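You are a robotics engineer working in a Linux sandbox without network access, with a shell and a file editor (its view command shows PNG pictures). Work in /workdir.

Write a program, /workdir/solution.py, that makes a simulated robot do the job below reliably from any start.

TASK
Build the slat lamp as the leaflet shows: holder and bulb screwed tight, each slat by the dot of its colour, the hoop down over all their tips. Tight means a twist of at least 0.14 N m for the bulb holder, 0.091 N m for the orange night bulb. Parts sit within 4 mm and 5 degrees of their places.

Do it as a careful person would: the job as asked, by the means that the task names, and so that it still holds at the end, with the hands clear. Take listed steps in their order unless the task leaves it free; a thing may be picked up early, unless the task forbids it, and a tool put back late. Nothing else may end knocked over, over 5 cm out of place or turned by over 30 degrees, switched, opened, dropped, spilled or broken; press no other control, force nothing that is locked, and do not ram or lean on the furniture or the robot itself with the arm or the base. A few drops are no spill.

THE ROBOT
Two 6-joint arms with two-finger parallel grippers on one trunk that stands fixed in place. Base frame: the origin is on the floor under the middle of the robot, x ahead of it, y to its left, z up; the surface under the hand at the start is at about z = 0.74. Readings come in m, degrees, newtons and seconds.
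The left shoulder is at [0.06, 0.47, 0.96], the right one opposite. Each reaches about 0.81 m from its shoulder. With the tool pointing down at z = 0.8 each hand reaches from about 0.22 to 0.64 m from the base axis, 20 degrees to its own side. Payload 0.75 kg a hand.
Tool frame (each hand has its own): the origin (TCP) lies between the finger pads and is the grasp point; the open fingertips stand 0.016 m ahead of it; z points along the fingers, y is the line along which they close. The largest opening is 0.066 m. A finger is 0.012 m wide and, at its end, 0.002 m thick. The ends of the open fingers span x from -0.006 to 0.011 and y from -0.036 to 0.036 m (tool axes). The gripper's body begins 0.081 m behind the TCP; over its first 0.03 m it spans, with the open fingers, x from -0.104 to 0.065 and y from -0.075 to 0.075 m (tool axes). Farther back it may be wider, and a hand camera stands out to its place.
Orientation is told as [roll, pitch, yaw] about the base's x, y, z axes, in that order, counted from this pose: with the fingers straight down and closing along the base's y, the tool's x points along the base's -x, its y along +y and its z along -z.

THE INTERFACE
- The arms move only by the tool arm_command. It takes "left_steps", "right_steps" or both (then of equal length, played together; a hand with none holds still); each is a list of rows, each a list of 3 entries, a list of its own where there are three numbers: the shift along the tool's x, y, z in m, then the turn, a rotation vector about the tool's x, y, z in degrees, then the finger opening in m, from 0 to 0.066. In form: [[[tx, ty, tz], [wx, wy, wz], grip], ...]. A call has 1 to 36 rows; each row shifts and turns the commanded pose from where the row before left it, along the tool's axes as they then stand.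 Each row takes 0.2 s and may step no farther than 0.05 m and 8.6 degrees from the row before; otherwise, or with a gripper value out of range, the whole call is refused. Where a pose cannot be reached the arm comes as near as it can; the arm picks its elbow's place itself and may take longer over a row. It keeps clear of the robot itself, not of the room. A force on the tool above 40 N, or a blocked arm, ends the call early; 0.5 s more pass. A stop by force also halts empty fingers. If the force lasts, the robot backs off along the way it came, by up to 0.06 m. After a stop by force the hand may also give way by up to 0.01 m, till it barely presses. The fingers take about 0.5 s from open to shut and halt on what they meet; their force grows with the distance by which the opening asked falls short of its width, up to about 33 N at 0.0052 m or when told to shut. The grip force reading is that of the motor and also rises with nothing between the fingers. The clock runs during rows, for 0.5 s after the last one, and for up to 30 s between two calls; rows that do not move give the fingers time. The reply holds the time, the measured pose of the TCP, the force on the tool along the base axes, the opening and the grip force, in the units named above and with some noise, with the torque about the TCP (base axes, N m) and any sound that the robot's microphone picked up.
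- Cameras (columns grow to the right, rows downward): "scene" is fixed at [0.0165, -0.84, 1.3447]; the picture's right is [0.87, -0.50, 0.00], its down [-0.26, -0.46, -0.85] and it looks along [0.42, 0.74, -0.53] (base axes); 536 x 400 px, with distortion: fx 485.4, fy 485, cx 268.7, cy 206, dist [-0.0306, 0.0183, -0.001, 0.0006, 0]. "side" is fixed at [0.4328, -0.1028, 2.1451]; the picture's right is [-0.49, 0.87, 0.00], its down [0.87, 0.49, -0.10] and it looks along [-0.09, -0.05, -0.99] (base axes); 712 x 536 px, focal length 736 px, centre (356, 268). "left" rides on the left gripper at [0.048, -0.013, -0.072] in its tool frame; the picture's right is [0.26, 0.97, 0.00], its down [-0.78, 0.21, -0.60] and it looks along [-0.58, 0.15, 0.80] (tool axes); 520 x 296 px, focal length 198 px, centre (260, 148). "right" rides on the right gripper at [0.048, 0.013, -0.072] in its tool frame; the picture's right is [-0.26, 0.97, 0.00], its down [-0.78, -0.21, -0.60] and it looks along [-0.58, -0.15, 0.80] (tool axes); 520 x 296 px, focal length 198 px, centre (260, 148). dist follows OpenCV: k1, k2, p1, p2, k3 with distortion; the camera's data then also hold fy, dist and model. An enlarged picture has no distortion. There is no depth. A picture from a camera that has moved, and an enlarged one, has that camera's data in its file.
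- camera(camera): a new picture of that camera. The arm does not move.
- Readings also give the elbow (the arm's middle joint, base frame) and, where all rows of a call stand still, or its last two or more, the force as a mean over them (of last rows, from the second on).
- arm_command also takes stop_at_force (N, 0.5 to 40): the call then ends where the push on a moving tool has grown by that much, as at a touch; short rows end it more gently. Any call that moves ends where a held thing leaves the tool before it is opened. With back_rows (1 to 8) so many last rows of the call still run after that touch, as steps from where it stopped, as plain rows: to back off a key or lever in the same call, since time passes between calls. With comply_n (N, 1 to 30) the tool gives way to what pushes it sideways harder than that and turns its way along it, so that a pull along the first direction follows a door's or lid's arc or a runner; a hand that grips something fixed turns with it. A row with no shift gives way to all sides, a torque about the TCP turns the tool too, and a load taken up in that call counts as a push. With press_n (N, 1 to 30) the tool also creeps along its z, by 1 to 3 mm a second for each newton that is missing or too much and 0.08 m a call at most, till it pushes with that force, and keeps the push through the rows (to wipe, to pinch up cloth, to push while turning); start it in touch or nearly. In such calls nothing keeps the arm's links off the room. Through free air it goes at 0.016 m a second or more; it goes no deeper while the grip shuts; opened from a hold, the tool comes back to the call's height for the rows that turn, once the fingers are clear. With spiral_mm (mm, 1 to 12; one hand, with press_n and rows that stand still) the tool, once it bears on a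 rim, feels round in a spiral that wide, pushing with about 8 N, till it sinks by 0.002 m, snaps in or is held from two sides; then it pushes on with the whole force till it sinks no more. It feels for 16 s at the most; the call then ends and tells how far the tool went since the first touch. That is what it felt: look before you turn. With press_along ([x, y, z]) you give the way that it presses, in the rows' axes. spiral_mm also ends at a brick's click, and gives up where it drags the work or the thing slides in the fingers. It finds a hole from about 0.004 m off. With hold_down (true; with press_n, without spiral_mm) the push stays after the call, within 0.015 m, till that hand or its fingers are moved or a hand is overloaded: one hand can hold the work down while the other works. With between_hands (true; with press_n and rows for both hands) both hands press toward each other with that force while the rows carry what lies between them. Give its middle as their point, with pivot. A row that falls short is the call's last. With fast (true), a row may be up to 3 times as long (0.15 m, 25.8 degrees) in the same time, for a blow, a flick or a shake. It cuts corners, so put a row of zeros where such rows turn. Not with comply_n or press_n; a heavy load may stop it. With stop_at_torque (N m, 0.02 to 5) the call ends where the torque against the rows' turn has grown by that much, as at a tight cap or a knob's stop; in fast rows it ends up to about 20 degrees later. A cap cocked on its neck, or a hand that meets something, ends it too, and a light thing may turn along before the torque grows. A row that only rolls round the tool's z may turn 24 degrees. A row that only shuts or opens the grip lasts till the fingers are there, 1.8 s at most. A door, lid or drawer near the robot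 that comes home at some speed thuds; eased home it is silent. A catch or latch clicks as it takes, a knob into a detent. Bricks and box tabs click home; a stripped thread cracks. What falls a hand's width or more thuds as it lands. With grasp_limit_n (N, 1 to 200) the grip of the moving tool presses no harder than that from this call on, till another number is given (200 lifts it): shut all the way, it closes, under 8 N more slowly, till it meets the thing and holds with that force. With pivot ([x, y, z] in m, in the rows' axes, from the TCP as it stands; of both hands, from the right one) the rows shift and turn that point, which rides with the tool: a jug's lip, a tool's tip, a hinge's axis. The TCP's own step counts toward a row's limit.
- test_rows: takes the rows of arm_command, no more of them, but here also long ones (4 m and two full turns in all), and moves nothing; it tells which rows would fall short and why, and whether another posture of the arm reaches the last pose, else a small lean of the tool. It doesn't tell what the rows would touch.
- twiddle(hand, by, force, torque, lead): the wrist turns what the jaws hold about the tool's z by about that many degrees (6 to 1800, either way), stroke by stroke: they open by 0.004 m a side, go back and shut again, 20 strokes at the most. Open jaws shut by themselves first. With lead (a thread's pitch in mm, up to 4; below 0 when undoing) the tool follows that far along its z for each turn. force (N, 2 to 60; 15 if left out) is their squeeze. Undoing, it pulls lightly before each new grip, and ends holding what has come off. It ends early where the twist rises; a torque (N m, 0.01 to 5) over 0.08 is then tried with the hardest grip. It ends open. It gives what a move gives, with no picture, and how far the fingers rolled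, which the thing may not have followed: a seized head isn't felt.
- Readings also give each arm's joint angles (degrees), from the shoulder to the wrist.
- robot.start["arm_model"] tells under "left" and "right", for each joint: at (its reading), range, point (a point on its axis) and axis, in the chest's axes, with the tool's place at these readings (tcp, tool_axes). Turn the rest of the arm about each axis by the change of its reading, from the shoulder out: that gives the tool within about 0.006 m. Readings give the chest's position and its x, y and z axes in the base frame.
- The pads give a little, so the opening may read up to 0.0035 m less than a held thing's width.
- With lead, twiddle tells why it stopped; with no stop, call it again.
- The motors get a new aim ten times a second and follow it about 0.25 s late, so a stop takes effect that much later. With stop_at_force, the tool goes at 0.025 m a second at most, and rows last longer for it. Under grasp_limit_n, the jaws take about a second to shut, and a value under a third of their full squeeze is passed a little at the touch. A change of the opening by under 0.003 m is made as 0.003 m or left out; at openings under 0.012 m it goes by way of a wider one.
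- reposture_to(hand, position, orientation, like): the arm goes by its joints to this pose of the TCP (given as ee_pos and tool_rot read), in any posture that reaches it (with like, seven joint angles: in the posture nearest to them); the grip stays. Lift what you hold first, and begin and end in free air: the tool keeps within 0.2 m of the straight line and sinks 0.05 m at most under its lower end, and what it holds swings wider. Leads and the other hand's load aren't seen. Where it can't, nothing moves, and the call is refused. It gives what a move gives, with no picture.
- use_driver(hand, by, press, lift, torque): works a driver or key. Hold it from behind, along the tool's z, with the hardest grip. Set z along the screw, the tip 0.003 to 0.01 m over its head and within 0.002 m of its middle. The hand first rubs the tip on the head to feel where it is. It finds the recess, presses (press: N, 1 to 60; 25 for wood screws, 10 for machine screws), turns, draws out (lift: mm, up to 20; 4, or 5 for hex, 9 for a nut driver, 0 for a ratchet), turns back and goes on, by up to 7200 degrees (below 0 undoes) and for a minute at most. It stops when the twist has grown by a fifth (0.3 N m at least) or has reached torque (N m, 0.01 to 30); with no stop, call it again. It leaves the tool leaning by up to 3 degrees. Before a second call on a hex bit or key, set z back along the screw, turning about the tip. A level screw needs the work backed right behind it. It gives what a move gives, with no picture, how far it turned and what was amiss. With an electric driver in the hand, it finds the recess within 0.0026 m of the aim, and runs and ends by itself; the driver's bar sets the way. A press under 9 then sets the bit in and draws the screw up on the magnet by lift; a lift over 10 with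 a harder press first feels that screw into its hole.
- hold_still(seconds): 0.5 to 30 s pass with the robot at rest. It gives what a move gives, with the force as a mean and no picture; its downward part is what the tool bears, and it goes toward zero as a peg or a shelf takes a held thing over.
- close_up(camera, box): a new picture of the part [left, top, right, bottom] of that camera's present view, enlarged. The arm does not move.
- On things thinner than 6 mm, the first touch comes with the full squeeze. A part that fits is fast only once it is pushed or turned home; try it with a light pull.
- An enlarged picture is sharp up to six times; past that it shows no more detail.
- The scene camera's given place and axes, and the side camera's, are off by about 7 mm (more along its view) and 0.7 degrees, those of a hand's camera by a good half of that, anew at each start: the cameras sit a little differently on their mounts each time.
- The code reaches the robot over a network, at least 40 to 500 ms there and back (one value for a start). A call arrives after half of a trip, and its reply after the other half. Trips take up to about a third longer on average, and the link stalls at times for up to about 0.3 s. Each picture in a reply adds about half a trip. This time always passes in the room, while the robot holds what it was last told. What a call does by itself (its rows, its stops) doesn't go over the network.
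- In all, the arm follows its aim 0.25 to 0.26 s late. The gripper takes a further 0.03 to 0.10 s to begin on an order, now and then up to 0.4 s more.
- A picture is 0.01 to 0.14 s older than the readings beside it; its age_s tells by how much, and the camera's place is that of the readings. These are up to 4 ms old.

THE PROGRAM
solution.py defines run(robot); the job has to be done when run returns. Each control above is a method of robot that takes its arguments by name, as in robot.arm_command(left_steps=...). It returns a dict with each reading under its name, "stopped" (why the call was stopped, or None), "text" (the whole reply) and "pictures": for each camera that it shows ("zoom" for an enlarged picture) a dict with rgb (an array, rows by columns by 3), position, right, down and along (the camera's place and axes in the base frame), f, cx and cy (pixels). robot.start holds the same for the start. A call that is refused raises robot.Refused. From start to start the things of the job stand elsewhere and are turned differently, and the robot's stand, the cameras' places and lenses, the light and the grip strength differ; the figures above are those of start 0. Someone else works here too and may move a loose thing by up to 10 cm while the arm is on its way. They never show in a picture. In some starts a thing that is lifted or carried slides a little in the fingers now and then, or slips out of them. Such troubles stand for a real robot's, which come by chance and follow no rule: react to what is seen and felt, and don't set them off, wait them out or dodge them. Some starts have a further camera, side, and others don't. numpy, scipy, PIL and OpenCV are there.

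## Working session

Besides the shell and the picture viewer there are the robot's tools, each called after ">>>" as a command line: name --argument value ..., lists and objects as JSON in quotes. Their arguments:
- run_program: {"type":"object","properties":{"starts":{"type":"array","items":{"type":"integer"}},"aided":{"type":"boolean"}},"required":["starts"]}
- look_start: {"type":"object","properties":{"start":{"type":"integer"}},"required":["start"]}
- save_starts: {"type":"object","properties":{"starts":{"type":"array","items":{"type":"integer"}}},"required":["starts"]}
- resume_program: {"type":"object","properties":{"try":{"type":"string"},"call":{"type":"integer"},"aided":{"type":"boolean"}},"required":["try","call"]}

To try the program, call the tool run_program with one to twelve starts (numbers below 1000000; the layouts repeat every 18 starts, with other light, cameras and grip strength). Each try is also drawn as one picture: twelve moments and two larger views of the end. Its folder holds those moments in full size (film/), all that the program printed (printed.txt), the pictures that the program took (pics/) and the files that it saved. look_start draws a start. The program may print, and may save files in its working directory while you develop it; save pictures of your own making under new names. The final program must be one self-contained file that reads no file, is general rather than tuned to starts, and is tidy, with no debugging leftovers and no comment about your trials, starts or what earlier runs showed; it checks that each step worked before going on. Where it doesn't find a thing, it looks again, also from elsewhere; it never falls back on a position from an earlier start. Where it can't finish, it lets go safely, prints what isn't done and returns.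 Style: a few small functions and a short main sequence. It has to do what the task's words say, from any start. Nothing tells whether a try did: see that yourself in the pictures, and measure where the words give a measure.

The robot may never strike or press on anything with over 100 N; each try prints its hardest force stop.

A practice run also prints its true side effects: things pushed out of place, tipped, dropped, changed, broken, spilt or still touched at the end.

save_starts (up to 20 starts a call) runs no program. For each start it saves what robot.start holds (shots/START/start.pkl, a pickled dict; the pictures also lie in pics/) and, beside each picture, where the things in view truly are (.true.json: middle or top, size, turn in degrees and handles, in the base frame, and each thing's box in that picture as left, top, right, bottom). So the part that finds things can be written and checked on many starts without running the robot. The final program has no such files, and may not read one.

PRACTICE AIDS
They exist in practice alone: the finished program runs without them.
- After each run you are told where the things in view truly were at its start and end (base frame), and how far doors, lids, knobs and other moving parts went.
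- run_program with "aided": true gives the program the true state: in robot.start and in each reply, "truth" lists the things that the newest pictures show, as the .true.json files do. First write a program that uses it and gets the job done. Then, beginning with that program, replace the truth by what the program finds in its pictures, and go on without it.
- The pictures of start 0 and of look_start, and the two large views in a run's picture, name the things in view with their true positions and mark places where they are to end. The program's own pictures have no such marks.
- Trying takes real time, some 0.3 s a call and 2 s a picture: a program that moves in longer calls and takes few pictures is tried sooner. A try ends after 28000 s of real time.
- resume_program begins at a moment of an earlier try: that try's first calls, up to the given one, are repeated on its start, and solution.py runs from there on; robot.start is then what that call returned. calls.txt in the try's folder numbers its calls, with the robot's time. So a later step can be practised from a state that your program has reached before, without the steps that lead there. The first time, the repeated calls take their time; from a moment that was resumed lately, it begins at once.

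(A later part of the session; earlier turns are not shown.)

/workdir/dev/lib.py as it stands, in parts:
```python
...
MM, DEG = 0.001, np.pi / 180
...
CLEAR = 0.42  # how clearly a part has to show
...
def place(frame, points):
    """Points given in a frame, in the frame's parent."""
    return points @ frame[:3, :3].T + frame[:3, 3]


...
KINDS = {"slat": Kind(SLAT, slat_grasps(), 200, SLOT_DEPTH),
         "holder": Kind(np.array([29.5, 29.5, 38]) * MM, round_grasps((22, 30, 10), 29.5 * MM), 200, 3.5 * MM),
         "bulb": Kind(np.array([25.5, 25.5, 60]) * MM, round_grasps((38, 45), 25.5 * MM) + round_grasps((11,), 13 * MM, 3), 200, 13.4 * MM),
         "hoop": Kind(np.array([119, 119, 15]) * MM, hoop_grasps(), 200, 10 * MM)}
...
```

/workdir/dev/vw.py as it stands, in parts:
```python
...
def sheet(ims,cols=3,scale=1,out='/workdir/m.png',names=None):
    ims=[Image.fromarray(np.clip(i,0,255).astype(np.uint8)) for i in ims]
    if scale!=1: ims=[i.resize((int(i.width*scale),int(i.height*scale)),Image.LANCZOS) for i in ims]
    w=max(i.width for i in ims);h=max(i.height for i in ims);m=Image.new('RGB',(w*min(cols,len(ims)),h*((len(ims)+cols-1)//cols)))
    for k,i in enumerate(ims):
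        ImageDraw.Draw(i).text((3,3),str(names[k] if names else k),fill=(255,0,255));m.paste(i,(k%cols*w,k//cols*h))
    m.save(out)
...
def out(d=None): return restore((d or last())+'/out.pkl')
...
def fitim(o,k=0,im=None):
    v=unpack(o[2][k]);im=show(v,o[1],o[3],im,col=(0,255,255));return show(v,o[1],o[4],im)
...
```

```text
    low True [1.3 -0.0 24.8][-0.1 -0.4 19.1][-0.6 -0.4 18.0][0.5 0.2 12.7][0.3 0.1 8.7][-0.1 -0.0 -0.6] #51 c0.72 [-3.5 -0.4 -1.4 -0.8 3.0 0.0]
@501 take bulb orange [-2 1 53] r cost 9 lean -55 w26 ->[0 0 25] #52 c0.59 [-4.4 0.3 -0.9 0.1 1.5 2.1]
    desc True [0.5 0.0 21.0][0.3 0.2 13.1][-0.7 -0.9 4.3][-0.5 -1.5 -1.1] w23.4 lamp [0.0 0.0 0.0 0.0 0.0 -0.0]
    own #53 c0.80 [1.0 -0.7 1.4 -0.5 0.2 0.0]
    low True [1.5 0.1 26.6][-0.3 -0.6 19.7][0.6 -0.1 19.2][0.0 -0.1 16.6][0.5 0.4 13.4][0.4 0.4 8.8][0.2 -0.1 2.2][0.9 0.2 -0.4] #54 c0.65 [-3.4 -0.2 -1.5 -0.4 2.0 0.1]
@528 take bulb orange [-2 1 53] r cost 9 lean -55 w26 ->[0 0 25] #55 c0.47 [-5.1 -0.5 -1.3 -0.2 2.4 3.1]
    desc True [-0.1 -0.1 21.5][-0.5 -0.7 11.2][0.3 -1.1 4.7][0.1 -0.6 -0.1] w23.7 lamp [0.0 0.0 0.0 0.0 0.0 -0.0]
    own #56 c0.79 [1.9 -0.6 1.5 -0.3 -2.6 0.0]
    low True [-1.6 -0.2 22.9][-0.5 -0.1 20.8][0.5 -0.0 18.2][0.2 0.1 11.2][-0.1 0.0 5.5][0.2 0.3 -0.1] #57 c0.72 [-3.3 0.3 -0.8 -0.8 3.7 0.2]
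@553 take bulb orange [-1 1 54] r cost 9 lean -55 w26 ->[0 0 25] #58 c0.56 [-3.8 1.0 -1.3 -0.0 1.9 1.7]
    desc True [0.9 1.5 22.8][0.2 -0.1 12.5][-0.9 -1.1 3.9][-0.7 -0.2 -0.2] w24.0 lamp [0.0 0.0 0.0 0.0 0.0 -0.0]
    own #59 c0.77 [-0.0 -1.3 1.4 -0.8 0.3 0.1]
    low True [0.6 -1.0 24.8][-0.2 -0.7 20.9][-1.5 -0.4 16.1][-0.4 0.2 15.9][0.3 0.6 11.4][0.6 0.1 9.3][0.5 0.2 0.6][0.3 0.1 0.4] #60 c0.71 [-3.6 0.4 -1.0 -1.1 3.4 0.1]
@580 take bulb orange [-1 2 54] r cost 9 lean -55 w26 ->[0 0 25] #61 c0.66 [-3.8 0.5 -1.4 -0.1 1.7 3.3]
    desc True [0.2 0.5 18.8][0.2 0.5 12.3][-0.2 -0.7 4.9][-0.5 -0.6 0.5] w23.7 lamp [0.0 0.0 0.0 0.0 0.0 -0.0]
    own #62 c0.80 [-0.6 -0.5 1.8 -0.4 1.3 0.0]
    low True [1.8 -0.3 26.4][0.5 -0.8 20.3][0.3 0.2 19.6][-0.7 0.1 16.0][0.7 0.6 12.9][-0.7 -0.5 7.0][0.3 -0.3 1.8][0.6 -0.2 0.0] #63 c0.66 [-2.4 -0.5 -1.8 -0.3 1.1 0.0]
@605 take bulb orange [-2 0 53] r cost 9 lean -55 w26 ->[0 0 25] #64 c0.49 [-5.3 -1.0 -1.4 -0.7 2.1 -4.5]
    desc True [0.2 -0.4 20.8][-1.1 -0.4 10.6][0.2 2.2 5.8][1.2 2.1 1.9][0.5 0.4 -0.1] w23.1 lamp [0.0 0.0 0.0 0.0 0.0 -0.0]
    own #65 c0.79 [0.6 -0.5 -0.7 -0.3 0.5 0.0]
    low True [0.7 0.8 25.5][0.0 0.5 22.6][0.2 -0.3 19.7][0.0 -0.6 17.6][0.4 0.4 12.5][-0.5 -0.2 6.0][0.1 -0.2 1.2][-0.0 0.2 -0.8] #66 c0.58 [-3.4 -0.2 -1.6 -0.5 2.3 -0.0]
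CRASH Trouble('the bulb does not get to its place') ['run:1456', 'run:1403', 'bring:1289']

start 208: the program ran to its end; ended at 1475 s after 582 calls; force stops 0; side effects: slat is still touched; picture: runs/037_start208/film.png
truly, at the start (base frame, m): shade slat middle [0.324, -0.195, 0.813], turned -90.0 degrees; shade slat middle [0.278, 0.115, 0.813], turned -90.0 degrees; shade slat middle [0.416, -0.195, 0.813], turned -90.0 degrees; shade slat middle [0.462, 0.115, 0.813], turned -90.0 degrees; shade slat middle [0.37, 0.115, 0.813], turned -90.0 degrees; shade slat middle [0.462, -0.195, 0.813], turned -90.0 degrees; shade slat middle [0.508, 0.115, 0.813], turned -90.0 degrees; shade slat middle [0.278, -0.195, 0.813], turned -90.0 degrees; shade slat middle [0.508, -0.195, 0.813], turned -90.0 degrees; shade slat middle [0.416, 0.115, 0.813], turned -90.0 degrees; shade slat middle [0.324, 0.115, 0.813], turned -90.0 degrees; shade slat middle [0.37, -0.195, 0.813], turned -90.0 degrees; grooved hoop middle [0.346, 0.248, 0.758], turned 10.0 degrees; bulb holder middle [0.328, -0.413, 0.766], turned -96.0 degrees; orange night bulb middle [0.397, -0.305, 0.763], turned 102.0 degrees; slotted lamp base middle [0.405, -0.04, 0.771], turned -90.0 degrees
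truly, at the end (base frame, m): shade slat middle [0.323, -0.195, 0.813], turned -90.0 degrees; shade slat middle [0.277, 0.115, 0.813], turned -90.0 degrees; shade slat middle [0.415, -0.195, 0.813], turned -90.0 degrees; shade slat middle [0.45, -0.014, 0.858], turned -59.0 degrees; shade slat middle [0.369, 0.115, 0.813], turned -90.0 degrees; shade slat middle [0.461, -0.195, 0.813], turned -90.0 degrees; shade slat middle [0.507, 0.115, 0.813], turned -90.0 degrees; shade slat middle [0.277, -0.195, 0.813], turned -90.0 degrees; shade slat middle [0.507, -0.195, 0.813], turned -90.0 degrees; shade slat middle [0.415, 0.115, 0.813], turned -90.0 degrees; shade slat middle [0.453, -0.039, 0.827], turned -90.0 degrees; shade slat middle [0.369, -0.195, 0.813], turned -90.0 degrees; grooved hoop middle [0.346, 0.248, 0.758], turned 10.0 degrees; bulb holder middle [0.405, -0.039, 0.8], turned 150.0 degrees; orange night bulb middle [0.405, -0.039, 0.832], turned 45.0 degrees; slotted lamp base middle [0.405, -0.039, 0.771], turned -90.0 degrees
0.3]
    low False [1.8 0.3 29.3][-0.1 0.6 22.9][0.0 0.0 20.0][0.4 -0.4 16.4][1.4 -1.5 15.3]Trying again: the slat did not go all the way down.
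 lamp [0.0 0.0 0.0 -0.0 -0.0 0.0]
    own #42 c0.85 [1.1 0.4 0.2 0.1 -0.9 -0.1]
    low False [1.0 -0.7 29.6][-0.3 0.1 23.4][-0.5 -0.8 20.6][-0.6 -0.5 20.1][0.3 0.2 15.3][1.7 -1.9 15.4]Trying again: the slat did not go all the way down.
 lamp [-0.0 -0.1 0.0 -0.0 0.0 0.0]
    watch  !find_route@482: there is no free way for the right arm
Trying again: there is no free way for the right arm.
 lamp [-0.0 -0.0 0.0 -0.0 -0.0 -0.0]
    own #43 c0.86 [1.2 0.1 0.2 0.1 -0.3 0.2]
    low False [1.6 -0.2 26.9][0.1 -0.5 23.7][-0.2 -0.7 22.3][-0.5 0.2 18.1][0.3 -1.0 17.0][1.9 -2.6 15.7]Trying again: the slat did not go all the way down.
 lamp [-0.0 -0.0 0.0 -0.0 -0.0 -0.0]
    watch route 12s  !find_route@499: there is no free way for the right arm
Trying again: there is no free way for the right arm.
 route 4s lamp [-0.0 -0.0 0.0 -0.0 -0.0 -0.0]
    watch route 11s  !find_route@510: there is no free way for the right arm
Trying again: there is no free way for the right arm.
 route 4s lamp [-0.0 -0.0 0.0 -0.0 -0.0 -0.0]
    watch route 10s  !find_route@521: there is no free way for the right arm
Trying again: there is no free way for the right arm.
 route 4s lamp [-0.0 -0.0 0.0 -0.0 -0.0 -0.0]
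    watch route 10s route 4s #44 c0.87 [6.8 2.0 -4.4 0.9 -2.9 -0.1]
    low False [1.7 2.6 26.9][-0.4 -0.1 23.1][0.3 -0.4 21.1][-0.5 0.6 12.9][0.9 -1.1 12.8]Trying again: the slat did not go all the way down.
 lamp [-0.0 -0.0 0.0 -0.0 -0.0 -0.0]
    watch  !find_route@543: there is no free way for the right arm
Trying again: there is no free way for the right arm.
 lamp [-0.0 -0.0 0.0 -0.0 -0.0 -0.0]
    watch route 10s route 4s #45 c0.90 [1.0 1.2 -1.7 0.5 -1.2 -0.2]
    low False [-0.4 0.6 26.8][-0.0 -0.1 24.6][-0.3 0.0 20.9][-0.2 -0.2 14.3][1.4 -1.9 11.2][3.1 -4.4 11.2]Trying again: the slat did not go all the way down.
 lamp [-0.0 -0.0 0.0 -0.0 -0.0 -0.0]
    watch  !find_route@563: there is no free way for the right arm
Trying again: there is no free way for the right arm.
 lamp [-0.0 -0.0 0.0 -0.0 -0.0 -0.0]
    watch route 11s route 4s #46 c0.90 [4.1 0.3 -0.3 0.1 -2.1 -0.0]
    low False [-0.4 -0.9 26.6][-0.7 0.0 23.1][0.3 -0.4 22.0][0.0 -0.0 18.9][0.1 0.1 14.6][1.1 -0.6 10.8][3.8 -2.9 10.5]Trying again: the slat did not go all the way down.

CRASH Trouble('the slat does not get to its place') ['run:1456', 'run:1405', 'bring:1289']

start 209: the program ran to its end; ended at 1543 s after 766 calls; force stops 0; side effects: none; picture: runs/037_start209/film.png
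truly, at the start (base frame, m): shade slat middle [0.324, -0.395, 0.813], turned -90.0 degrees; shade slat middle [0.278, -0.085, 0.813], turned -90.0 degrees; shade slat middle [0.416, -0.395, 0.813], turned -90.0 degrees; shade slat middle [0.462, -0.085, 0.813], turned -90.0 degrees; shade slat middle [0.37, -0.085, 0.813], turned -90.0 degrees; shade slat middle [0.462, -0.395, 0.813], turned -90.0 degrees; shade slat middle [0.508, -0.085, 0.813], turned -90.0 degrees; shade slat middle [0.278, -0.395, 0.813], turned -90.0 degrees; shade slat middle [0.508, -0.395, 0.813], turned -90.0 degrees; shade slat middle [0.416, -0.085, 0.813], turned -90.0 degrees; shade slat middle [0.324, -0.085, 0.813], turned -90.0 degrees; shade slat middle [0.37, -0.395, 0.813], turned -90.0 degrees; grooved hoop middle [0.418, 0.038, 0.758], turned -88.0 degrees; bulb holder middle [0.399, -0.492, 0.766], turned 132.0 degrees; orange night bulb middle [0.42, -0.658, 0.752], turned 44.0 degrees; slotted lamp base middle [0.405, -0.24, 0.771], turned -90.0 degrees
truly, at the end (base frame, m): shade slat middle [0.323, -0.395, 0.813], turned -90.0 degrees; shade slat middle [0.277, -0.085, 0.813], turned -90.0 degrees; shade slat middle [0.415, -0.395, 0.813], turned -90.0 degrees; shade slat middle [0.445, -0.218, 0.827], turned 120.0 degrees; shade slat middle [0.369, -0.085, 0.813], turned -90.0 degrees; shade slat middle [0.461, -0.395, 0.813], turned -90.0 degrees; shade slat middle [0.452, -0.241, 0.827], turned -90.0 degrees; shade slat middle [0.277, -0.395, 0.813], turned -90.0 degrees; shade slat middle [0.507, -0.395, 0.813], turned -90.0 degrees; shade slat middle [0.415, -0.085, 0.813], turned -90.0 degrees; shade slat middle [0.323, -0.085, 0.813], turned -90.0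 degrees; shade slat middle [0.369, -0.395, 0.813], turned -90.0 degrees; grooved hoop middle [0.418, 0.038, 0.758], turned -88.0 degrees; bulb holder middle [0.404, -0.241, 0.8], turned -38.0 degrees; orange night bulb middle [0.404, -0.241, 0.832], turned 22.0 degrees; slotted lamp base middle [0.404, -0.241, 0.771], turned -90.0 degrees

@628 take slat blue [40 23 49] r cost 10 lean 5 w3 ->[42 24 -16] #60 c0.86 [-0.7 -1.0 -0.0 -0.6 -0.7 -0.2]
    desc True [0.0 0.3 23.8][0.7 -0.3 11.4][-1.0 -0.2 5.1][0.0 -0.8 0.2] w2.2 lamp [-0.1 -0.0 0.2 -0.0 -0.0 -0.0]
    own #61 c0.86 [2.2 0.4 0.3 0.2 -1.3 0.0]
    low True [4.4 2.6 30.6][-0.7 1.1 23.2][-0.2 -0.6 20.2][0.3 0.9 15.6][0.1 0.3 9.5][0.6 0.8 3.9][3.1 2.1 3.2] #62 c0.85 [2.3 -0.1 2.9 1.3 -1.6 1.3]
@653 take slat blue [40 23 49] r cost 10 lean 5 w3 ->[42 24 -16] #63 c0.86 [0.7 0.9 -0.0 0.5 0.7 -0.7]
    desc True [1.1 0.2 18.9][-0.3 -0.7 12.7][-0.4 -0.5 5.8][0.5 0.1 0.2] w2.2 lamp [-0.0 0.0 -0.1 -0.0 -0.0 0.0]
    own #64 c0.86 [-1.5 -0.8 0.1 -0.4 0.9 -0.0]
    low False [3.6 2.1 29.9][0.1 -0.7 23.5][-0.1 0.5 21.2][0.1 0.8 14.7][0.6 1.3 9.2][2.2 1.5 5.5][4.2 3.1 5.5]Trying again: the slat did not go all the way down.
 lamp [0.1 0.0 -0.1 0.0 0.0 -0.0]
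    own #65 c0.86 [1.3 0.4 0.3 0.2 -0.7 0.2]
    low False [0.6 2.0 27.9][0.2 0.1 22.9][-0.2 0.1 21.2][-0.0 0.1 16.0][0.1 0.2 10.4][2.2 1.1 6.0][4.0 2.0 5.9]Trying again: the slat did not go all the way down.
 lamp [0.0 0.1 -0.0 -0.0 -0.0 -0.0]
    watch #66 c0.86 [2.7 -1.2 -4.7 -0.5 -1.6 0.3]
    low False [1.3 3.2 30.3][-0.2 -0.7 23.1][0.6 0.3 21.8][-0.1 -0.1 19.3][1.4 0.7 17.2][4.6 2.3 17.1]Trying again: the slat did not go all the way down.
 lamp [-0.2 -0.1 0.1 -0.0 -0.0 0.0]
    own #67 c0.86 [-0.5 1.4 0.4 0.6 0.6 0.0]
    low True [2.6 1.0 28.2][0.1 -0.3 23.1][-0.1 -0.1 20.5][0.4 0.3 15.0][0.1 0.0 8.3][-0.2 0.3 2.7][1.5 1.2 1.3][3.3 2.0 1.3] #68 c0.85 [-2.7 -0.1 3.1 -1.3 1.7 1.3]
@715 take slat blue [41 23 49] r cost 11 lean 5 w3 ->[42 24 -16] #69 c0.86 [-0.6 -0.5 -0.0 -0.6 -0.8 -0.6]
    desc True [-0.4 -0.3 20.9][0.4 -0.6 14.8][0.7 0.1 4.2][0.1 -0.2 0.6] w2.2 lamp [0.0 -0.2 0.0 -0.0 -0.0 0.0]
    own #70 c0.86 [1.4 0.6 0.3 0.3 -0.7 0.2]
    low True [2.3 1.1 29.0][0.3 0.2 24.1][-0.3 0.0 20.1][0.0 0.2 15.0][0.3 0.7 9.9][0.3 0.8 4.2][2.8 1.8 3.4] #71 c0.85 [2.2 -0.1 2.9 1.5 -1.6 1.4]
@740 take slat blue [40 23 49] r cost 10 lean 5 w3 ->[42 24 -16] #72 c0.86 [0.9 0.6 -0.0 0.5 0.8 -0.8]
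    desc True [0.5 0.6 24.4][0.3 -0.9 10.4][-0.5 -0.1 4.1][-0.8 0.4 -2.0] w2.2 lamp [0.2 -0.0 0.1 -0.0 0.0 -0.0]
    own #73 c0.86 [-1.9 -0.6 0.3 -0.2 0.6 0.1]
    low True [4.0 0.3 28.9][-1.3 0.5 23.8][0.1 0.1 20.9][0.3 0.2 14.7][0.4 0.5 9.3][0.8 0.5 3.1][3.2 2.1 3.0][3.9 2.9 2.1] #74 c0.86 [-2.1 0.3 2.8 -1.1 1.5 1.1]
CRASH Trouble('the slat does not get to its place') ['run:1456', 'run:1405', 'bring:1289']

start 210: the program ran to its end; ended at 1013 s after 555 calls; force stops 0; side effects: none; picture: runs/037_start210/film.png
truly, at the start (base frame, m): shade slat middle [0.374, -0.245, 0.813], turned -90.0 degrees; shade slat middle [0.328, 0.065, 0.813], turned -90.0 degrees; shade slat middle [0.466, -0.245, 0.813], turned -90.0 degrees; shade slat middle [0.512, 0.065, 0.813], turned -90.0 degrees; shade slat middle [0.42, 0.065, 0.813], turned -90.0 degrees; shade slat middle [0.512, -0.245, 0.813], turned -90.0 degrees; shade slat middle [0.558, 0.065, 0.813], turned -90.0 degrees; shade slat middle [0.328, -0.245, 0.813], turned -90.0 degrees; shade slat middle [0.558, -0.245, 0.813], turned -90.0 degrees; shade slat middle [0.466, 0.065, 0.813], turned -90.0 degrees; shade slat middle [0.374, 0.065, 0.813], turned -90.0 degrees; shade slat middle [0.42, -0.245, 0.813], turned -90.0 degrees; grooved hoop middle [0.47, 0.259, 0.758], turned -147.0 degrees; bulb holder middle [0.396, -0.423, 0.766], turned -158.0 degrees; orange night bulb middle [0.538, -0.414, 0.763], turned 88.0 degrees; slotted lamp base middle [0.455, -0.09, 0.771], turned -90.0 degrees
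truly, at the end (base frame, m): shade slat middle [0.373, -0.245, 0.813], turned -90.0 degrees; shade slat middle [0.327, 0.065, 0.813], turned -90.0 degrees; shade slat middle [0.465, -0.245, 0.813], turned -90.0 degrees; shade slat middle [0.511, 0.065, 0.813], turned -90.0 degrees; shade slat middle [0.419, 0.065, 0.813], turned -90.0 degrees; shade slat middle [0.511, -0.245, 0.813], turned -90.0 degrees; shade slat middle [0.557, 0.065, 0.813], turned -90.0 degrees; shade slat middle [0.327, -0.245, 0.813], turned -90.0 degrees; shade slat middle [0.557, -0.245, 0.813], turned -90.0 degrees; shade slat middle [0.465, 0.065, 0.813], turned -90.0 degrees; shade slat middle [0.373, 0.065, 0.813], turned -90.0 degrees; shade slat middle [0.419, -0.245, 0.813], turned -90.0 degrees; grooved hoop middle [0.47, 0.259, 0.758], turned -147.0 degrees; bulb holder middle [0.455, -0.09, 0.8], turned 124.0 degrees; orange night bulb middle [0.455, -0.09, 0.836], turned -1.0 degrees; slotted lamp base middle [0.455, -0.09, 0.771], turned -90.0 degrees
3.5 lamp [0.0 0.0 0.0 -0.0 -0.0 0.0]
    own #49 c0.63 [-2.7 -0.5 2.5 -0.8 3.9 0.0]
    low True [-0.8 -0.1 24.8][0.8 2.4 23.5][0.8 -0.1 18.4][0.3 -0.2 13.7][2.3 -1.6 8.9][3.2 -1.8 0.8][3.3 -1.7 0.7] #50 c0.49 [-1.4 -1.1 -2.3 -0.9 2.3 -0.2]
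@451 take bulb orange [0 0 52] r cost 9 lean -55 w26 ->[-0 0 25] #51 c0.51 [-0.5 -0.3 -0.4 -0.8 0.7 4.6]
    desc True [-1.1 0.6 21.8][-0.4 -0.4 11.3][-0.4 -0.5 4.7][-0.3 -1.1 -1.0] w23.5 lamp [0.0 0.0 0.0 -0.0 -0.0 0.0]
    own #52 c0.64 [3.5 0.3 1.5 0.7 -4.2 -0.0]
    low True [0.2 1.1 24.1][0.0 0.2 19.9][0.1 0.1 19.0][-0.2 -0.4 16.2][-0.3 -0.3 10.6][0.2 -0.1 7.0][0.6 0.1 -1.3] #53 c0.51 [-4.0 -1.1 -2.8 -0.4 3.9 -0.3]
@471 take bulb orange [2 -0 52] r cost 9 lean -55 w26 ->[-0 0 25] #54 c0.54 [-0.4 -0.1 0.2 -0.1 0.3 -2.8]
    desc True [-0.0 0.3 21.0][0.1 1.1 13.3][-0.3 0.2 5.6][0.3 0.1 -0.5] w23.2 lamp [0.0 0.0 0.0 -0.0 -0.0 0.0]
    own #55 c0.59 [-3.0 -0.5 1.9 -0.3 3.8 -0.0]
    low False [-0.9 -0.4 22.7][0.4 1.1 22.3][-0.1 0.2 19.4][0.2 -0.4 16.8][0.6 0.3 13.7][1.9 -0.1 10.3]Trying again: the bulb did not go all the way down.
 lamp [0.0 0.0 0.0 -0.0 -0.0 0.0]
    own #56 c0.55 [0.2 -0.6 -0.3 -0.8 0.2 0.0]
    low False [-0.8 0.3 22.7][0.4 -0.4 20.6][0.6 -0.2 18.0][0.3 -0.4 10.8][1.4 -0.0 9.9]Trying again: the bulb did not go all the way down.
 lamp [0.0 0.0 0.0 -0.0 -0.0 0.0]
    watch #57 c0.80 [5.4 0.5 3.6 0.7 -7.0 -0.1]
    low True [0.9 -0.1 22.3][0.9 -0.5 21.2][-1.0 0.2 17.6][-0.9 -0.1 16.6][-0.8 -1.0 10.2][-0.2 -0.7 4.7][0.2 -0.6 1.7][0.7 -0.4 1.7] #58 c0.54 [-4.2 -0.5 -2.0 -0.7 3.8 0.0]
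@513 take bulb orange [2 -1 53] r cost 9 lean -55 w26 ->[-0 0 25] #59 c0.55 [-0.2 -0.0 -0.2 -0.1 0.4 2.8]
    desc True [0.4 -0.1 20.4][0.2 -0.5 11.6][-1.1 -1.5 3.0][-0.2 0.4 0.3] w23.5 lamp [0.0 0.0 0.0 -0.0 -0.0 0.0]
    own #60 c0.65 [4.4 0.8 1.4 1.0 -5.5 -0.0]
    low True [0.7 1.5 23.2][-0.2 -0.6 20.2][-0.7 -1.4 16.8][0.2 0.2 16.7][-0.3 0.0 10.0][-0.2 -0.0 7.2][0.2 -0.5 -1.2] #61 c0.54 [-3.9 -0.8 -2.4 -0.5 3.6 0.1]
@534 take bulb orange [2 -1 52] r cost 9 lean -55 w26 ->[-0 0 25] #62 c0.52 [-0.1 -0.2 -0.0 -0.2 0.4 -1.9]
    desc True [-0.1 -1.2 17.5][-0.0 0.4 12.4][0.3 1.0 6.3][0.1 0.8 1.0] w23.2 lamp [0.0 0.0 0.0 -0.0 -0.0 0.0]
    own #63 c0.61 [4.3 0.8 1.5 1.4 -5.1 -0.0]
    low True [0.2 0.4 22.5][0.1 -0.6 20.7][-0.5 -0.8 16.5][-0.5 -0.5 16.6][-0.5 0.1 10.7][-0.2 -0.2 4.8][0.0 0.6 -0.8] #64 c0.54 [-3.6 -0.7 -2.6 -0.3 3.4 0.2]
CRASH Trouble('the bulb does not get to its place') ['run:1456', 'run:1403', 'bring:1289']

start 211: the program ran to its end; ended at 1000 s after 467 calls; force stops 0; side effects: slat bulb is still touched; picture: runs/037_start211/film.png
truly, at the start (base frame, m): shade slat middle [0.324, -0.245, 0.813], turned -90.0 degrees; shade slat middle [0.278, 0.065, 0.813], turned -90.0 degrees; shade slat middle [0.416, -0.245, 0.813], turned -90.0 degrees; shade slat middle [0.462, 0.065, 0.813], turned -90.0 degrees; shade slat middle [0.37, 0.065, 0.813], turned -90.0 degrees; shade slat middle [0.462, -0.245, 0.813], turned -90.0 degrees; shade slat middle [0.508, 0.065, 0.813], turned -90.0 degrees; shade slat middle [0.278, -0.245, 0.813], turned -90.0 degrees; shade slat middle [0.508, -0.245, 0.813], turned -90.0 degrees; shade slat middle [0.416, 0.065, 0.813], turned -90.0 degrees; shade slat middle [0.324,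 0.065, 0.813], turned -90.0 degrees; shade slat middle [0.37, -0.245, 0.813], turned -90.0 degrees; grooved hoop middle [0.416, 0.165, 0.758], turned -94.0 degrees; bulb holder middle [0.386, -0.34, 0.766], turned 173.0 degrees; orange night bulb middle [0.493, -0.378, 0.763], turned -11.0 degrees; slotted lamp base middle [0.405, -0.09, 0.771], turned -90.0 degrees
truly, at the end (base frame, m): shade slat middle [0.326, -0.245, 0.813], turned -90.0 degrees; shade slat middle [0.28, 0.065, 0.813], turned -90.0 degrees; shade slat middle [0.418, -0.245, 0.813], turned -90.0 degrees; shade slat middle [0.464, 0.065, 0.813], turned -90.0 degrees; shade slat middle [0.372, 0.065, 0.813], turned -90.0 degrees; shade slat middle [0.464, -0.245, 0.813], turned -90.0 degrees; shade slat middle [0.51, 0.065, 0.813], turned -90.0 degrees; shade slat middle [0.28, -0.245, 0.813], turned -90.0 degrees; shade slat middle [0.418, 0.065, 0.813], turned -90.0 degrees; shade slat middle [0.326, 0.065, 0.813], turned -90.0 degrees; shade slat middle [0.372, -0.245, 0.813], turned -90.0 degrees; grooved hoop middle [0.416, 0.165, 0.758], turned -94.0 degrees; bulb holder middle [0.406, -0.089, 0.824], turned -25.0 degrees; orange night bulb middle [0.405, -0.09, 0.86], turned 42.0 degrees; slotted lamp base middle [0.407, -0.088, 0.795], turned -88.0 degrees; slat lamp project board middle [0.395, -0.09, 0.753], turned -90.0 degrees
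0.4 21.3][0.2 0.3 19.0][-0.3 0.0 16.4][-0.3 -0.5 12.2][0.7 0.2 8.6][1.2 0.5 8.6]Trying again: the bulb did not go all the way down.
 lamp [-0.0 0.0 0.0 -0.0 -0.0 0.0]
    own #40 c0.74 [-1.4 -0.1 -0.3 0.2 2.0 0.1]
    low False [0.2 0.6 25.4][1.6 1.2 23.3][0.6 0.6 18.5][-0.2 -0.3 11.9][1.0 -0.2 8.0][1.2 -0.1 8.1]Trying again: the bulb did not go all the way down.
 lamp [-0.0 0.0 0.0 -0.0 -0.0 0.0]
    watch #41 c0.33 [0.0 0.0 0.0 0.0 0.0 0.0] #42 c0.32 [0.0 0.0 0.0 0.0 0.0 0.0]Trying again: the bulb does not show clearly in the fingers.
 lamp [-0.0 0.0 0.0 -0.0 -0.0 0.0]
    own #43 c0.68 [-1.8 -0.0 -0.9 -0.2 2.4 0.0]
    low False [-0.4 0.8 23.5][0.6 1.2 22.8][0.5 0.2 18.8][-0.0 -0.4 11.3][0.7 -0.5 7.2][0.9 -0.5 6.8]Trying again: the bulb did not go all the way down.
 lamp [-0.0 0.0 0.0 -0.0 -0.0 0.0]
    own #44 c0.68 [-3.1 -1.0 -1.2 -0.1 3.8 0.1]
    low False [1.3 -1.1 23.2][0.2 0.2 21.0][-0.2 -0.1 18.4][0.4 0.2 12.7][0.1 0.3 7.7][0.4 0.2 5.3]Trying again: the bulb did not go all the way down.
 lamp [-0.0 0.0 0.0 -0.0 -0.0 0.0]
    watch #45 c0.14 [0.0 0.0 0.0 0.0 -0.0 0.0] #46 c0.47 [2.9 -0.4 11.2 -0.1 -1.2 -0.0]
    low False [2.1 0.4 23.0][0.5 -0.5 20.3][0.1 0.4 17.9][0.3 0.6 14.3][1.0 0.5 13.4]Trying again: the bulb did not go all the way down.
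 lamp [-0.0 0.0 0.0 -0.0 -0.0 0.0]
    own #47 c0.67 [-2.5 0.4 -9.8 -0.5 1.9 0.1]
    low False [1.2 -0.6 21.7][0.7 0.3 21.3][-0.6 0.4 18.9][0.3 0.1 12.5][0.1 -0.3 7.3][0.2 -0.1 7.1]Trying again: the bulb did not go all the way down.
 lamp [-0.0 0.0 0.0 -0.0 -0.0 0.0]
    own #48 c0.61 [-0.6 -0.3 -0.5 -0.1 0.7 0.0]
    low False [2.0 0.4 22.1][-0.9 0.2 19.6][0.1 0.1 18.9][0.7 0.1 17.4][-0.2 0.4 12.7][0.3 0.5 7.4][1.0 0.5 6.5]Trying again: the bulb did not go all the way down.
 lamp [-0.0 0.0 0.0 -0.0 -0.0 0.0]
    watch #49 c0.09 [0.0 0.0 0.0 0.0 -0.0 -0.0] #50 c0.19 [0.0 0.0 0.0 0.0 -0.0 -0.0]Trying again: the bulb does not show clearly in the fingers.
 lamp [-0.0 0.0 0.0 -0.0 -0.0 0.0]
    own #51 c0.63 [-0.2 -0.1 -0.3 -0.3 0.4 -0.0]
    low False [0.9 0.7 23.2][-0.0 0.1 19.6][-0.6 -0.3 17.8][-0.3 -0.0 11.5][0.1 0.3 6.3][0.4 0.9 6.3]Trying again: the bulb did not go all the way down.
 lamp [-0.0 0.0 0.0 -0.0 -0.0 0.0]
    own #52 c0.62 [0.5 -0.2 0.4 -0.1 -0.4 -0.0]
    low False [1.1 -0.3 24.1][1.9 0.2 22.2][-0.0 0.1 17.9][-1.1 -0.8 9.6][-0.5 0.2 6.7][-0.1 0.6 6.5]Trying again: the bulb did not go all the way down.

CRASH Trouble('the bulb does not get to its place') ['run:1456', 'run:1403', 'bring:1289']
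```

```bash
cd /workdir/dev; cat > an.py <<'E'
from vw import *
import pickle
def load(d):
    st,log=pickle.load(open(d+'/log.pkl','rb'));return st,log,out(d)
def truth_at(log,call,base=0):
    for i in range(call-base-1,-1,-1):
        r=log[i][2]
        if isinstance(r,dict) and r.get('truth') and r.get('pictures'): return r['truth']
NAME={'slat':'shade slat','holder':'bulb holder','bulb':'orange night bulb','hoop':'grooved hoop','base':'slotted lamp base'}
def nearest(tr,name,p):
    c=[t for t in tr if t['name'].startswith(NAME[name]) and (name!='slat' or 'shade' in t['name'])]
    if not c: return None
    return min(c,key=lambda t:np.linalg.norm(np.array(t['middle'])-p))
E
cat > q.py <<'E'
from an import *
st,log,O=load('/workdir/runs/037_start208')
for o in O[30:34]:
    print(o[1],o[8],o[5]);tr=truth_at(log,o[8]);print(tr[:3] if isinstance(tr,list) else tr)
print(log[100][2].keys())
E
python3 q.py | cut -c1-900
```

```text
bulb 297 0.7389517293489881
[{'name': 'shade slat', 'centre': [0.323, -0.195, 0.813], 'size': [0.018, 0.003, 0.125], 'yaw': -90.0, 'tilt': 3, 'foot_top_z': [0.751, 0.876]}, {'name': 'shade slat', 'centre': [0.277, 0.115, 0.813], 'size': [0.018, 0.003, 0.125], 'yaw': -90.0, 'tilt': 3, 'foot_top_z': [0.751, 0.876]}, {'name': 'shade slat', 'centre': [0.415, -0.195, 0.813], 'size': [0.018, 0.003, 0.125], 'yaw': -90.0, 'tilt': 3, 'foot_top_z': [0.751, 0.876]}]
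slat 366 0.8731530381926343
[{'name': 'shade slat', 'centre': [0.323, -0.195, 0.813], 'size': [0.018, 0.003, 0.125], 'yaw': -90.0, 'tilt': 3, 'foot_top_z': [0.751, 0.876]}, {'name': 'shade slat', 'centre': [0.277, 0.115, 0.813], 'size': [0.018, 0.003, 0.125], 'yaw': -90.0, 'tilt': 3, 'foot_top_z': [0.751, 0.876]}, {'name': 'shade slat', 'centre': [0.415, -0.195, 0.813], 'size': [0.018, 0.003, 0.125], 'yaw': -90.0, 'tilt': 3, 'foot_top_z': [0.751, 0.876]}]
slat 384 0.8698588466641786
[{'name': 'shade slat', 'centre': [0.323, -0.195, 0.813], 'size': [0.018, 0.003, 0.125], 'yaw': -90.0, 'tilt': 3, 'foot_top_z': [0.751, 0.876]}, {'name': 'shade slat', 'centre': [0.277, 0.115, 0.813], 'size': [0.018, 0.003, 0.125], 'yaw': -90.0, 'tilt': 3, 'foot_top_z': [0.751, 0.876]}, {'name': 'shade slat', 'centre': [0.415, -0.195, 0.813], 'size': [0.018, 0.003, 0.125], 'yaw': -90.0, 'tilt': 3, 'foot_top_z': [0.751, 0.876]}]
slat 395 0.8619598378494089
[{'name': 'shade slat', 'centre': [0.323, -0.195, 0.813], 'size': [0.018, 0.003, 0.125], 'yaw': -90.0, 'tilt': 3, 'foot_top_z': [0.751, 0.876]}, {'name': 'shade slat', 'centre': [0.277, 0.115, 0.813], 'size': [0.018, 0.003, 0.125], 'yaw': -90.0, 'tilt': 3, 'foot_top_z': [0.751, 0.876]}, {'name': 'shade slat', 'centre': [0.415, -0.195, 0.813], 'size': [0.018, 0.003, 0.125], 'yaw': -90.0, 'tilt': 3, 'foot_top_z': [0.751, 0.876]}]
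dict_keys(['stopped', 'text', 'time_s', 'left_ee_pos', 'left_tool_rot', 'left_wrist_force', 'left_wrist_torque', 'left_width', 'left_gripper_force', 'left_joint angles', 'left_elbow', 'right_ee_pos', 'right_tool_rot', 'right_wrist_force', 'right_wrist_torque', 'right_width', 'right_gripper_force', 'right_joint angles', 'right_elbow', "right joints allow a turn about the tool's z of", 'chest position', 'chest axes', 'truth', 'pictures'])
```

```bash
cd /workdir/dev; sed -i "s/t\['middle'\]/t['centre']/" an.py; cat >> an.py <<'E'
def kind(o):
    f=np.round(o[7][:3]/MM,1).tolist()
    if f in([1.5,.4,1.5],[4,.4,4]): return 'own' if np.linalg.norm(o[2][0]['frame'][:3,3]-o[6][:3,3])<0.11 else 'watch'
    if f==[1,1,2]: return 'check'
    if f in([1.5,1.5,.3],[4,4,.5]): return 'take'
    return 'other'
def f_(v,d=1): return '['+' '.join(f'{x:.{d}f}' for x in np.ravel(v))+']'
def rows(d,base=0):
    st,log,O=load(d);R=[]
    for i,o in enumerate(O):
        if o[0]!='fit' or o[5]<CLEAR: continue
        tr=truth_at(log,o[8],base);size=KINDS[o[1]].size;m=place(o[4],Z*size/2);t=nearest(tr,o[1],m)
        if t is None: continue
        R.append(dict(i=i,o=o,kind=kind(o),name=o[1],err=(m-t['centre'])/MM,tilt=np.degrees(np.arccos(o[4][2,2])),ttilt=t.get('tilt',0),t=t,call=o[8],base=nearest(tr,'base',m),F=o[4]))
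    return R
E
cat > q.py <<'E'
from an import *
from collections import defaultdict
import pickle
A={}
for s in range(200,212):
    R=rows(f'/workdir/runs/037_start{s}')
    for r in R: r['o']=None
    A[s]=R
pickle.dump(A,open('/tmp/A.pkl','wb'))
for name in('slat','bulb','holder'):
  for k in('take','own','watch','check'):
    print(name,k)
    for s,R in A.items():
        S=[r for r in R if r['kind']==k and r['name']==name and (r['call']>130 or name!='slat') and np.linalg.norm(r['err'])<15]
        if S and (name=='slat' or len(S)>2): e=np.array([r['err'] for r in S]);print('  ',s,len(S),f_(e.mean(0)),f_(e.std(0)),'tilt',f_([np.mean([r['tilt'] for r in S]),np.mean([r['ttilt'] for r in S])]))
E
python3 q.py
```

```text
slat take
   201 8 [0.6 4.6 2.3] [1.0 1.3 1.1] tilt [2.5 2.2]
   202 10 [2.8 5.3 1.5] [1.1 0.6 1.3] tilt [2.6 1.8]
   203 6 [-0.4 -1.5 1.3] [0.5 0.3 1.0] tilt [2.2 2.0]
   204 17 [4.5 7.3 2.5] [0.9 0.7 0.8] tilt [2.0 1.9]
   205 17 [-6.5 5.1 1.2] [1.4 0.7 1.2] tilt [2.8 2.2]
   208 3 [-8.5 5.9 1.3] [0.7 1.0 1.3] tilt [3.4 2.7]
   209 12 [0.1 0.5 2.6] [0.6 0.7 1.0] tilt [2.1 2.0]
slat own
   201 9 [-0.3 6.9 3.5] [0.3 0.6 1.9] tilt [1.4 1.3]
   202 20 [2.8 5.4 1.9] [0.8 0.5 1.3] tilt [0.8 0.7]
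   203 11 [-0.5 -1.1 2.0] [0.5 0.6 1.2] tilt [1.3 1.4]
   204 17 [3.0 10.7 2.4] [0.4 0.5 0.8] tilt [1.3 0.9]
   205 21 [-7.3 4.9 1.3] [0.8 1.0 1.1] tilt [0.9 1.0]
   208 6 [-8.9 7.0 1.7] [0.5 0.5 1.0] tilt [1.1 1.5]
   209 15 [-1.2 2.6 3.2] [0.4 0.5 1.5] tilt [0.8 0.9]
slat watch
   201 3 [-1.0 6.8 3.1] [1.2 0.2 3.5] tilt [0.4 0.7]
   202 10 [3.4 6.2 0.6] [0.6 1.0 0.8] tilt [0.9 0.6]
   203 8 [-0.2 -0.5 0.4] [0.5 1.5 1.4] tilt [1.6 1.9]
   205 5 [-6.6 5.6 0.3] [0.8 0.6 0.6] tilt [1.5 1.6]
   208 5 [-9.4 6.2 1.5] [1.7 0.4 0.8] tilt [1.3 1.2]
   209 2 [-2.2 1.8 0.3] [0.6 0.6 0.0] tilt [1.5 1.0]
slat check
   201 7 [0.2 5.8 2.8] [0.2 0.3 0.6] tilt [2.3 2.0]
   202 10 [3.0 5.6 2.2] [0.5 0.5 0.9] tilt [1.6 0.5]
   203 5 [-0.0 -1.7 1.9] [0.6 0.4 0.9] tilt [1.2 0.6]
   204 17 [3.7 8.9 2.6] [0.2 0.2 0.5] tilt [2.3 1.6]
   205 17 [-6.7 5.0 1.9] [0.4 0.4 0.8] tilt [1.3 0.3]
   208 2 [-7.6 5.7 2.1] [0.4 0.1 1.0] tilt [1.7 1.0]
   209 12 [-0.6 1.5 2.9] [0.4 0.2 0.6] tilt [1.9 1.7]
bulb take
   200 3 [2.7 -4.1 -1.4] [0.4 0.2 0.6] tilt [33.1 29.7]
   201 3 [-0.2 5.6 -0.8] [2.6 0.7 0.8] tilt [61.3 59.3]
   204 8 [1.9 8.3 -3.6] [0.4 0.1 0.5] tilt [1.9 0.0]
   207 10 [4.7 13.4 -3.5] [1.0 0.4 0.3] tilt [1.4 0.0]
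   209 3 [-1.6 0.6 -2.4] [2.0 0.3 1.3] tilt [31.3 29.7]
   210 10 [11.6 -2.5 -2.6] [1.0 0.4 0.8] tilt [12.6 8.9]
   211 3 [4.2 3.8 -2.1] [1.4 0.3 1.7] tilt [31.8 29.7]
bulb own
   200 11 [2.2 -4.9 -0.4] [0.7 0.3 0.4] tilt [2.0 8.5]
   201 3 [-1.1 5.3 -0.9] [1.3 0.6 0.3] tilt [31.6 32.0]
   204 13 [2.5 8.5 -1.1] [0.7 0.4 0.6] tilt [2.6 2.4]
   207 5 [3.5 14.3 -1.0] [0.8 0.2 0.7] tilt [1.2 2.2]
   209 3 [-1.6 0.8 -1.5] [0.5 0.2 0.5] tilt [3.0 2.0]
   210 13 [11.4 -3.0 -1.5] [1.2 0.5 0.6] tilt [3.6 4.4]
   211 12 [2.7 3.3 -0.9] [0.8 0.6 0.7] tilt [2.2 2.6]
bulb watch
   210 3 [11.4 -3.0 -0.7] [0.7 0.8 0.3] tilt [7.1 8.0]
bulb check
   204 9 [2.6 8.4 -3.4] [0.5 0.3 0.4] tilt [1.4 0.0]
   207 4 [1.7 14.5 -2.6] [0.1 0.1 0.2] tilt [2.0 0.0]
   210 10 [11.8 -2.6 -2.8] [0.4 0.4 0.3] tilt [3.6 0.0]
holder take
holder own
holder watch
holder check
```

```bash
cd /workdir/dev; rm -f ../m.png; cat > q.py <<'E'
from an import *
ims=[];names=[]
for s,ids in ((204,(96,95)),(209,(62,)),(207,(51,53)),(210,(53,57)),(200,(39,37))):
    O=out(f'/workdir/runs/037_start{s}')
    for i in ids: ims.append(fitim(O[i]));names.append(f'{s} #{i} {kind(O[i])} c{O[i][5]:.2f}')
sheet(ims,3,1.25,names=names)
st,log,O=load('/workdir/runs/037_start207');print([t for t in truth_at(log,O[51][8]) if 'slat' not in t['name']])
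E
python3 q.py
```

```text
[{'name': 'grooved hoop', 'centre': [0.466, 0.109, 0.758], 'size': [0.119, 0.119, 0.015], 'yaw': -131.0, 'tilt': 0, 'foot_top_z': [0.751, 0.766]}, {'name': 'bulb holder', 'centre': [0.456, -0.19, 0.8], 'size': [0.03, 0.03, 0.038], 'yaw': 166.0, 'tilt': 0, 'foot_top_z': [0.781, 0.819]}, {'name': 'orange night bulb', 'centre': [0.456, -0.19, 0.836], 'size': [0.026, 0.024, 0.06], 'yaw': -111.0, 'tilt': 0, 'foot_top_z': [0.806, 0.866]}, {'name': 'slotted lamp base', 'centre': [0.456, -0.19, 0.771], 'size': [0.14, 0.14, 0.04], 'yaw': -90.0, 'tilt': 0, 'foot_top_z': [0.751, 0.791]}]
```

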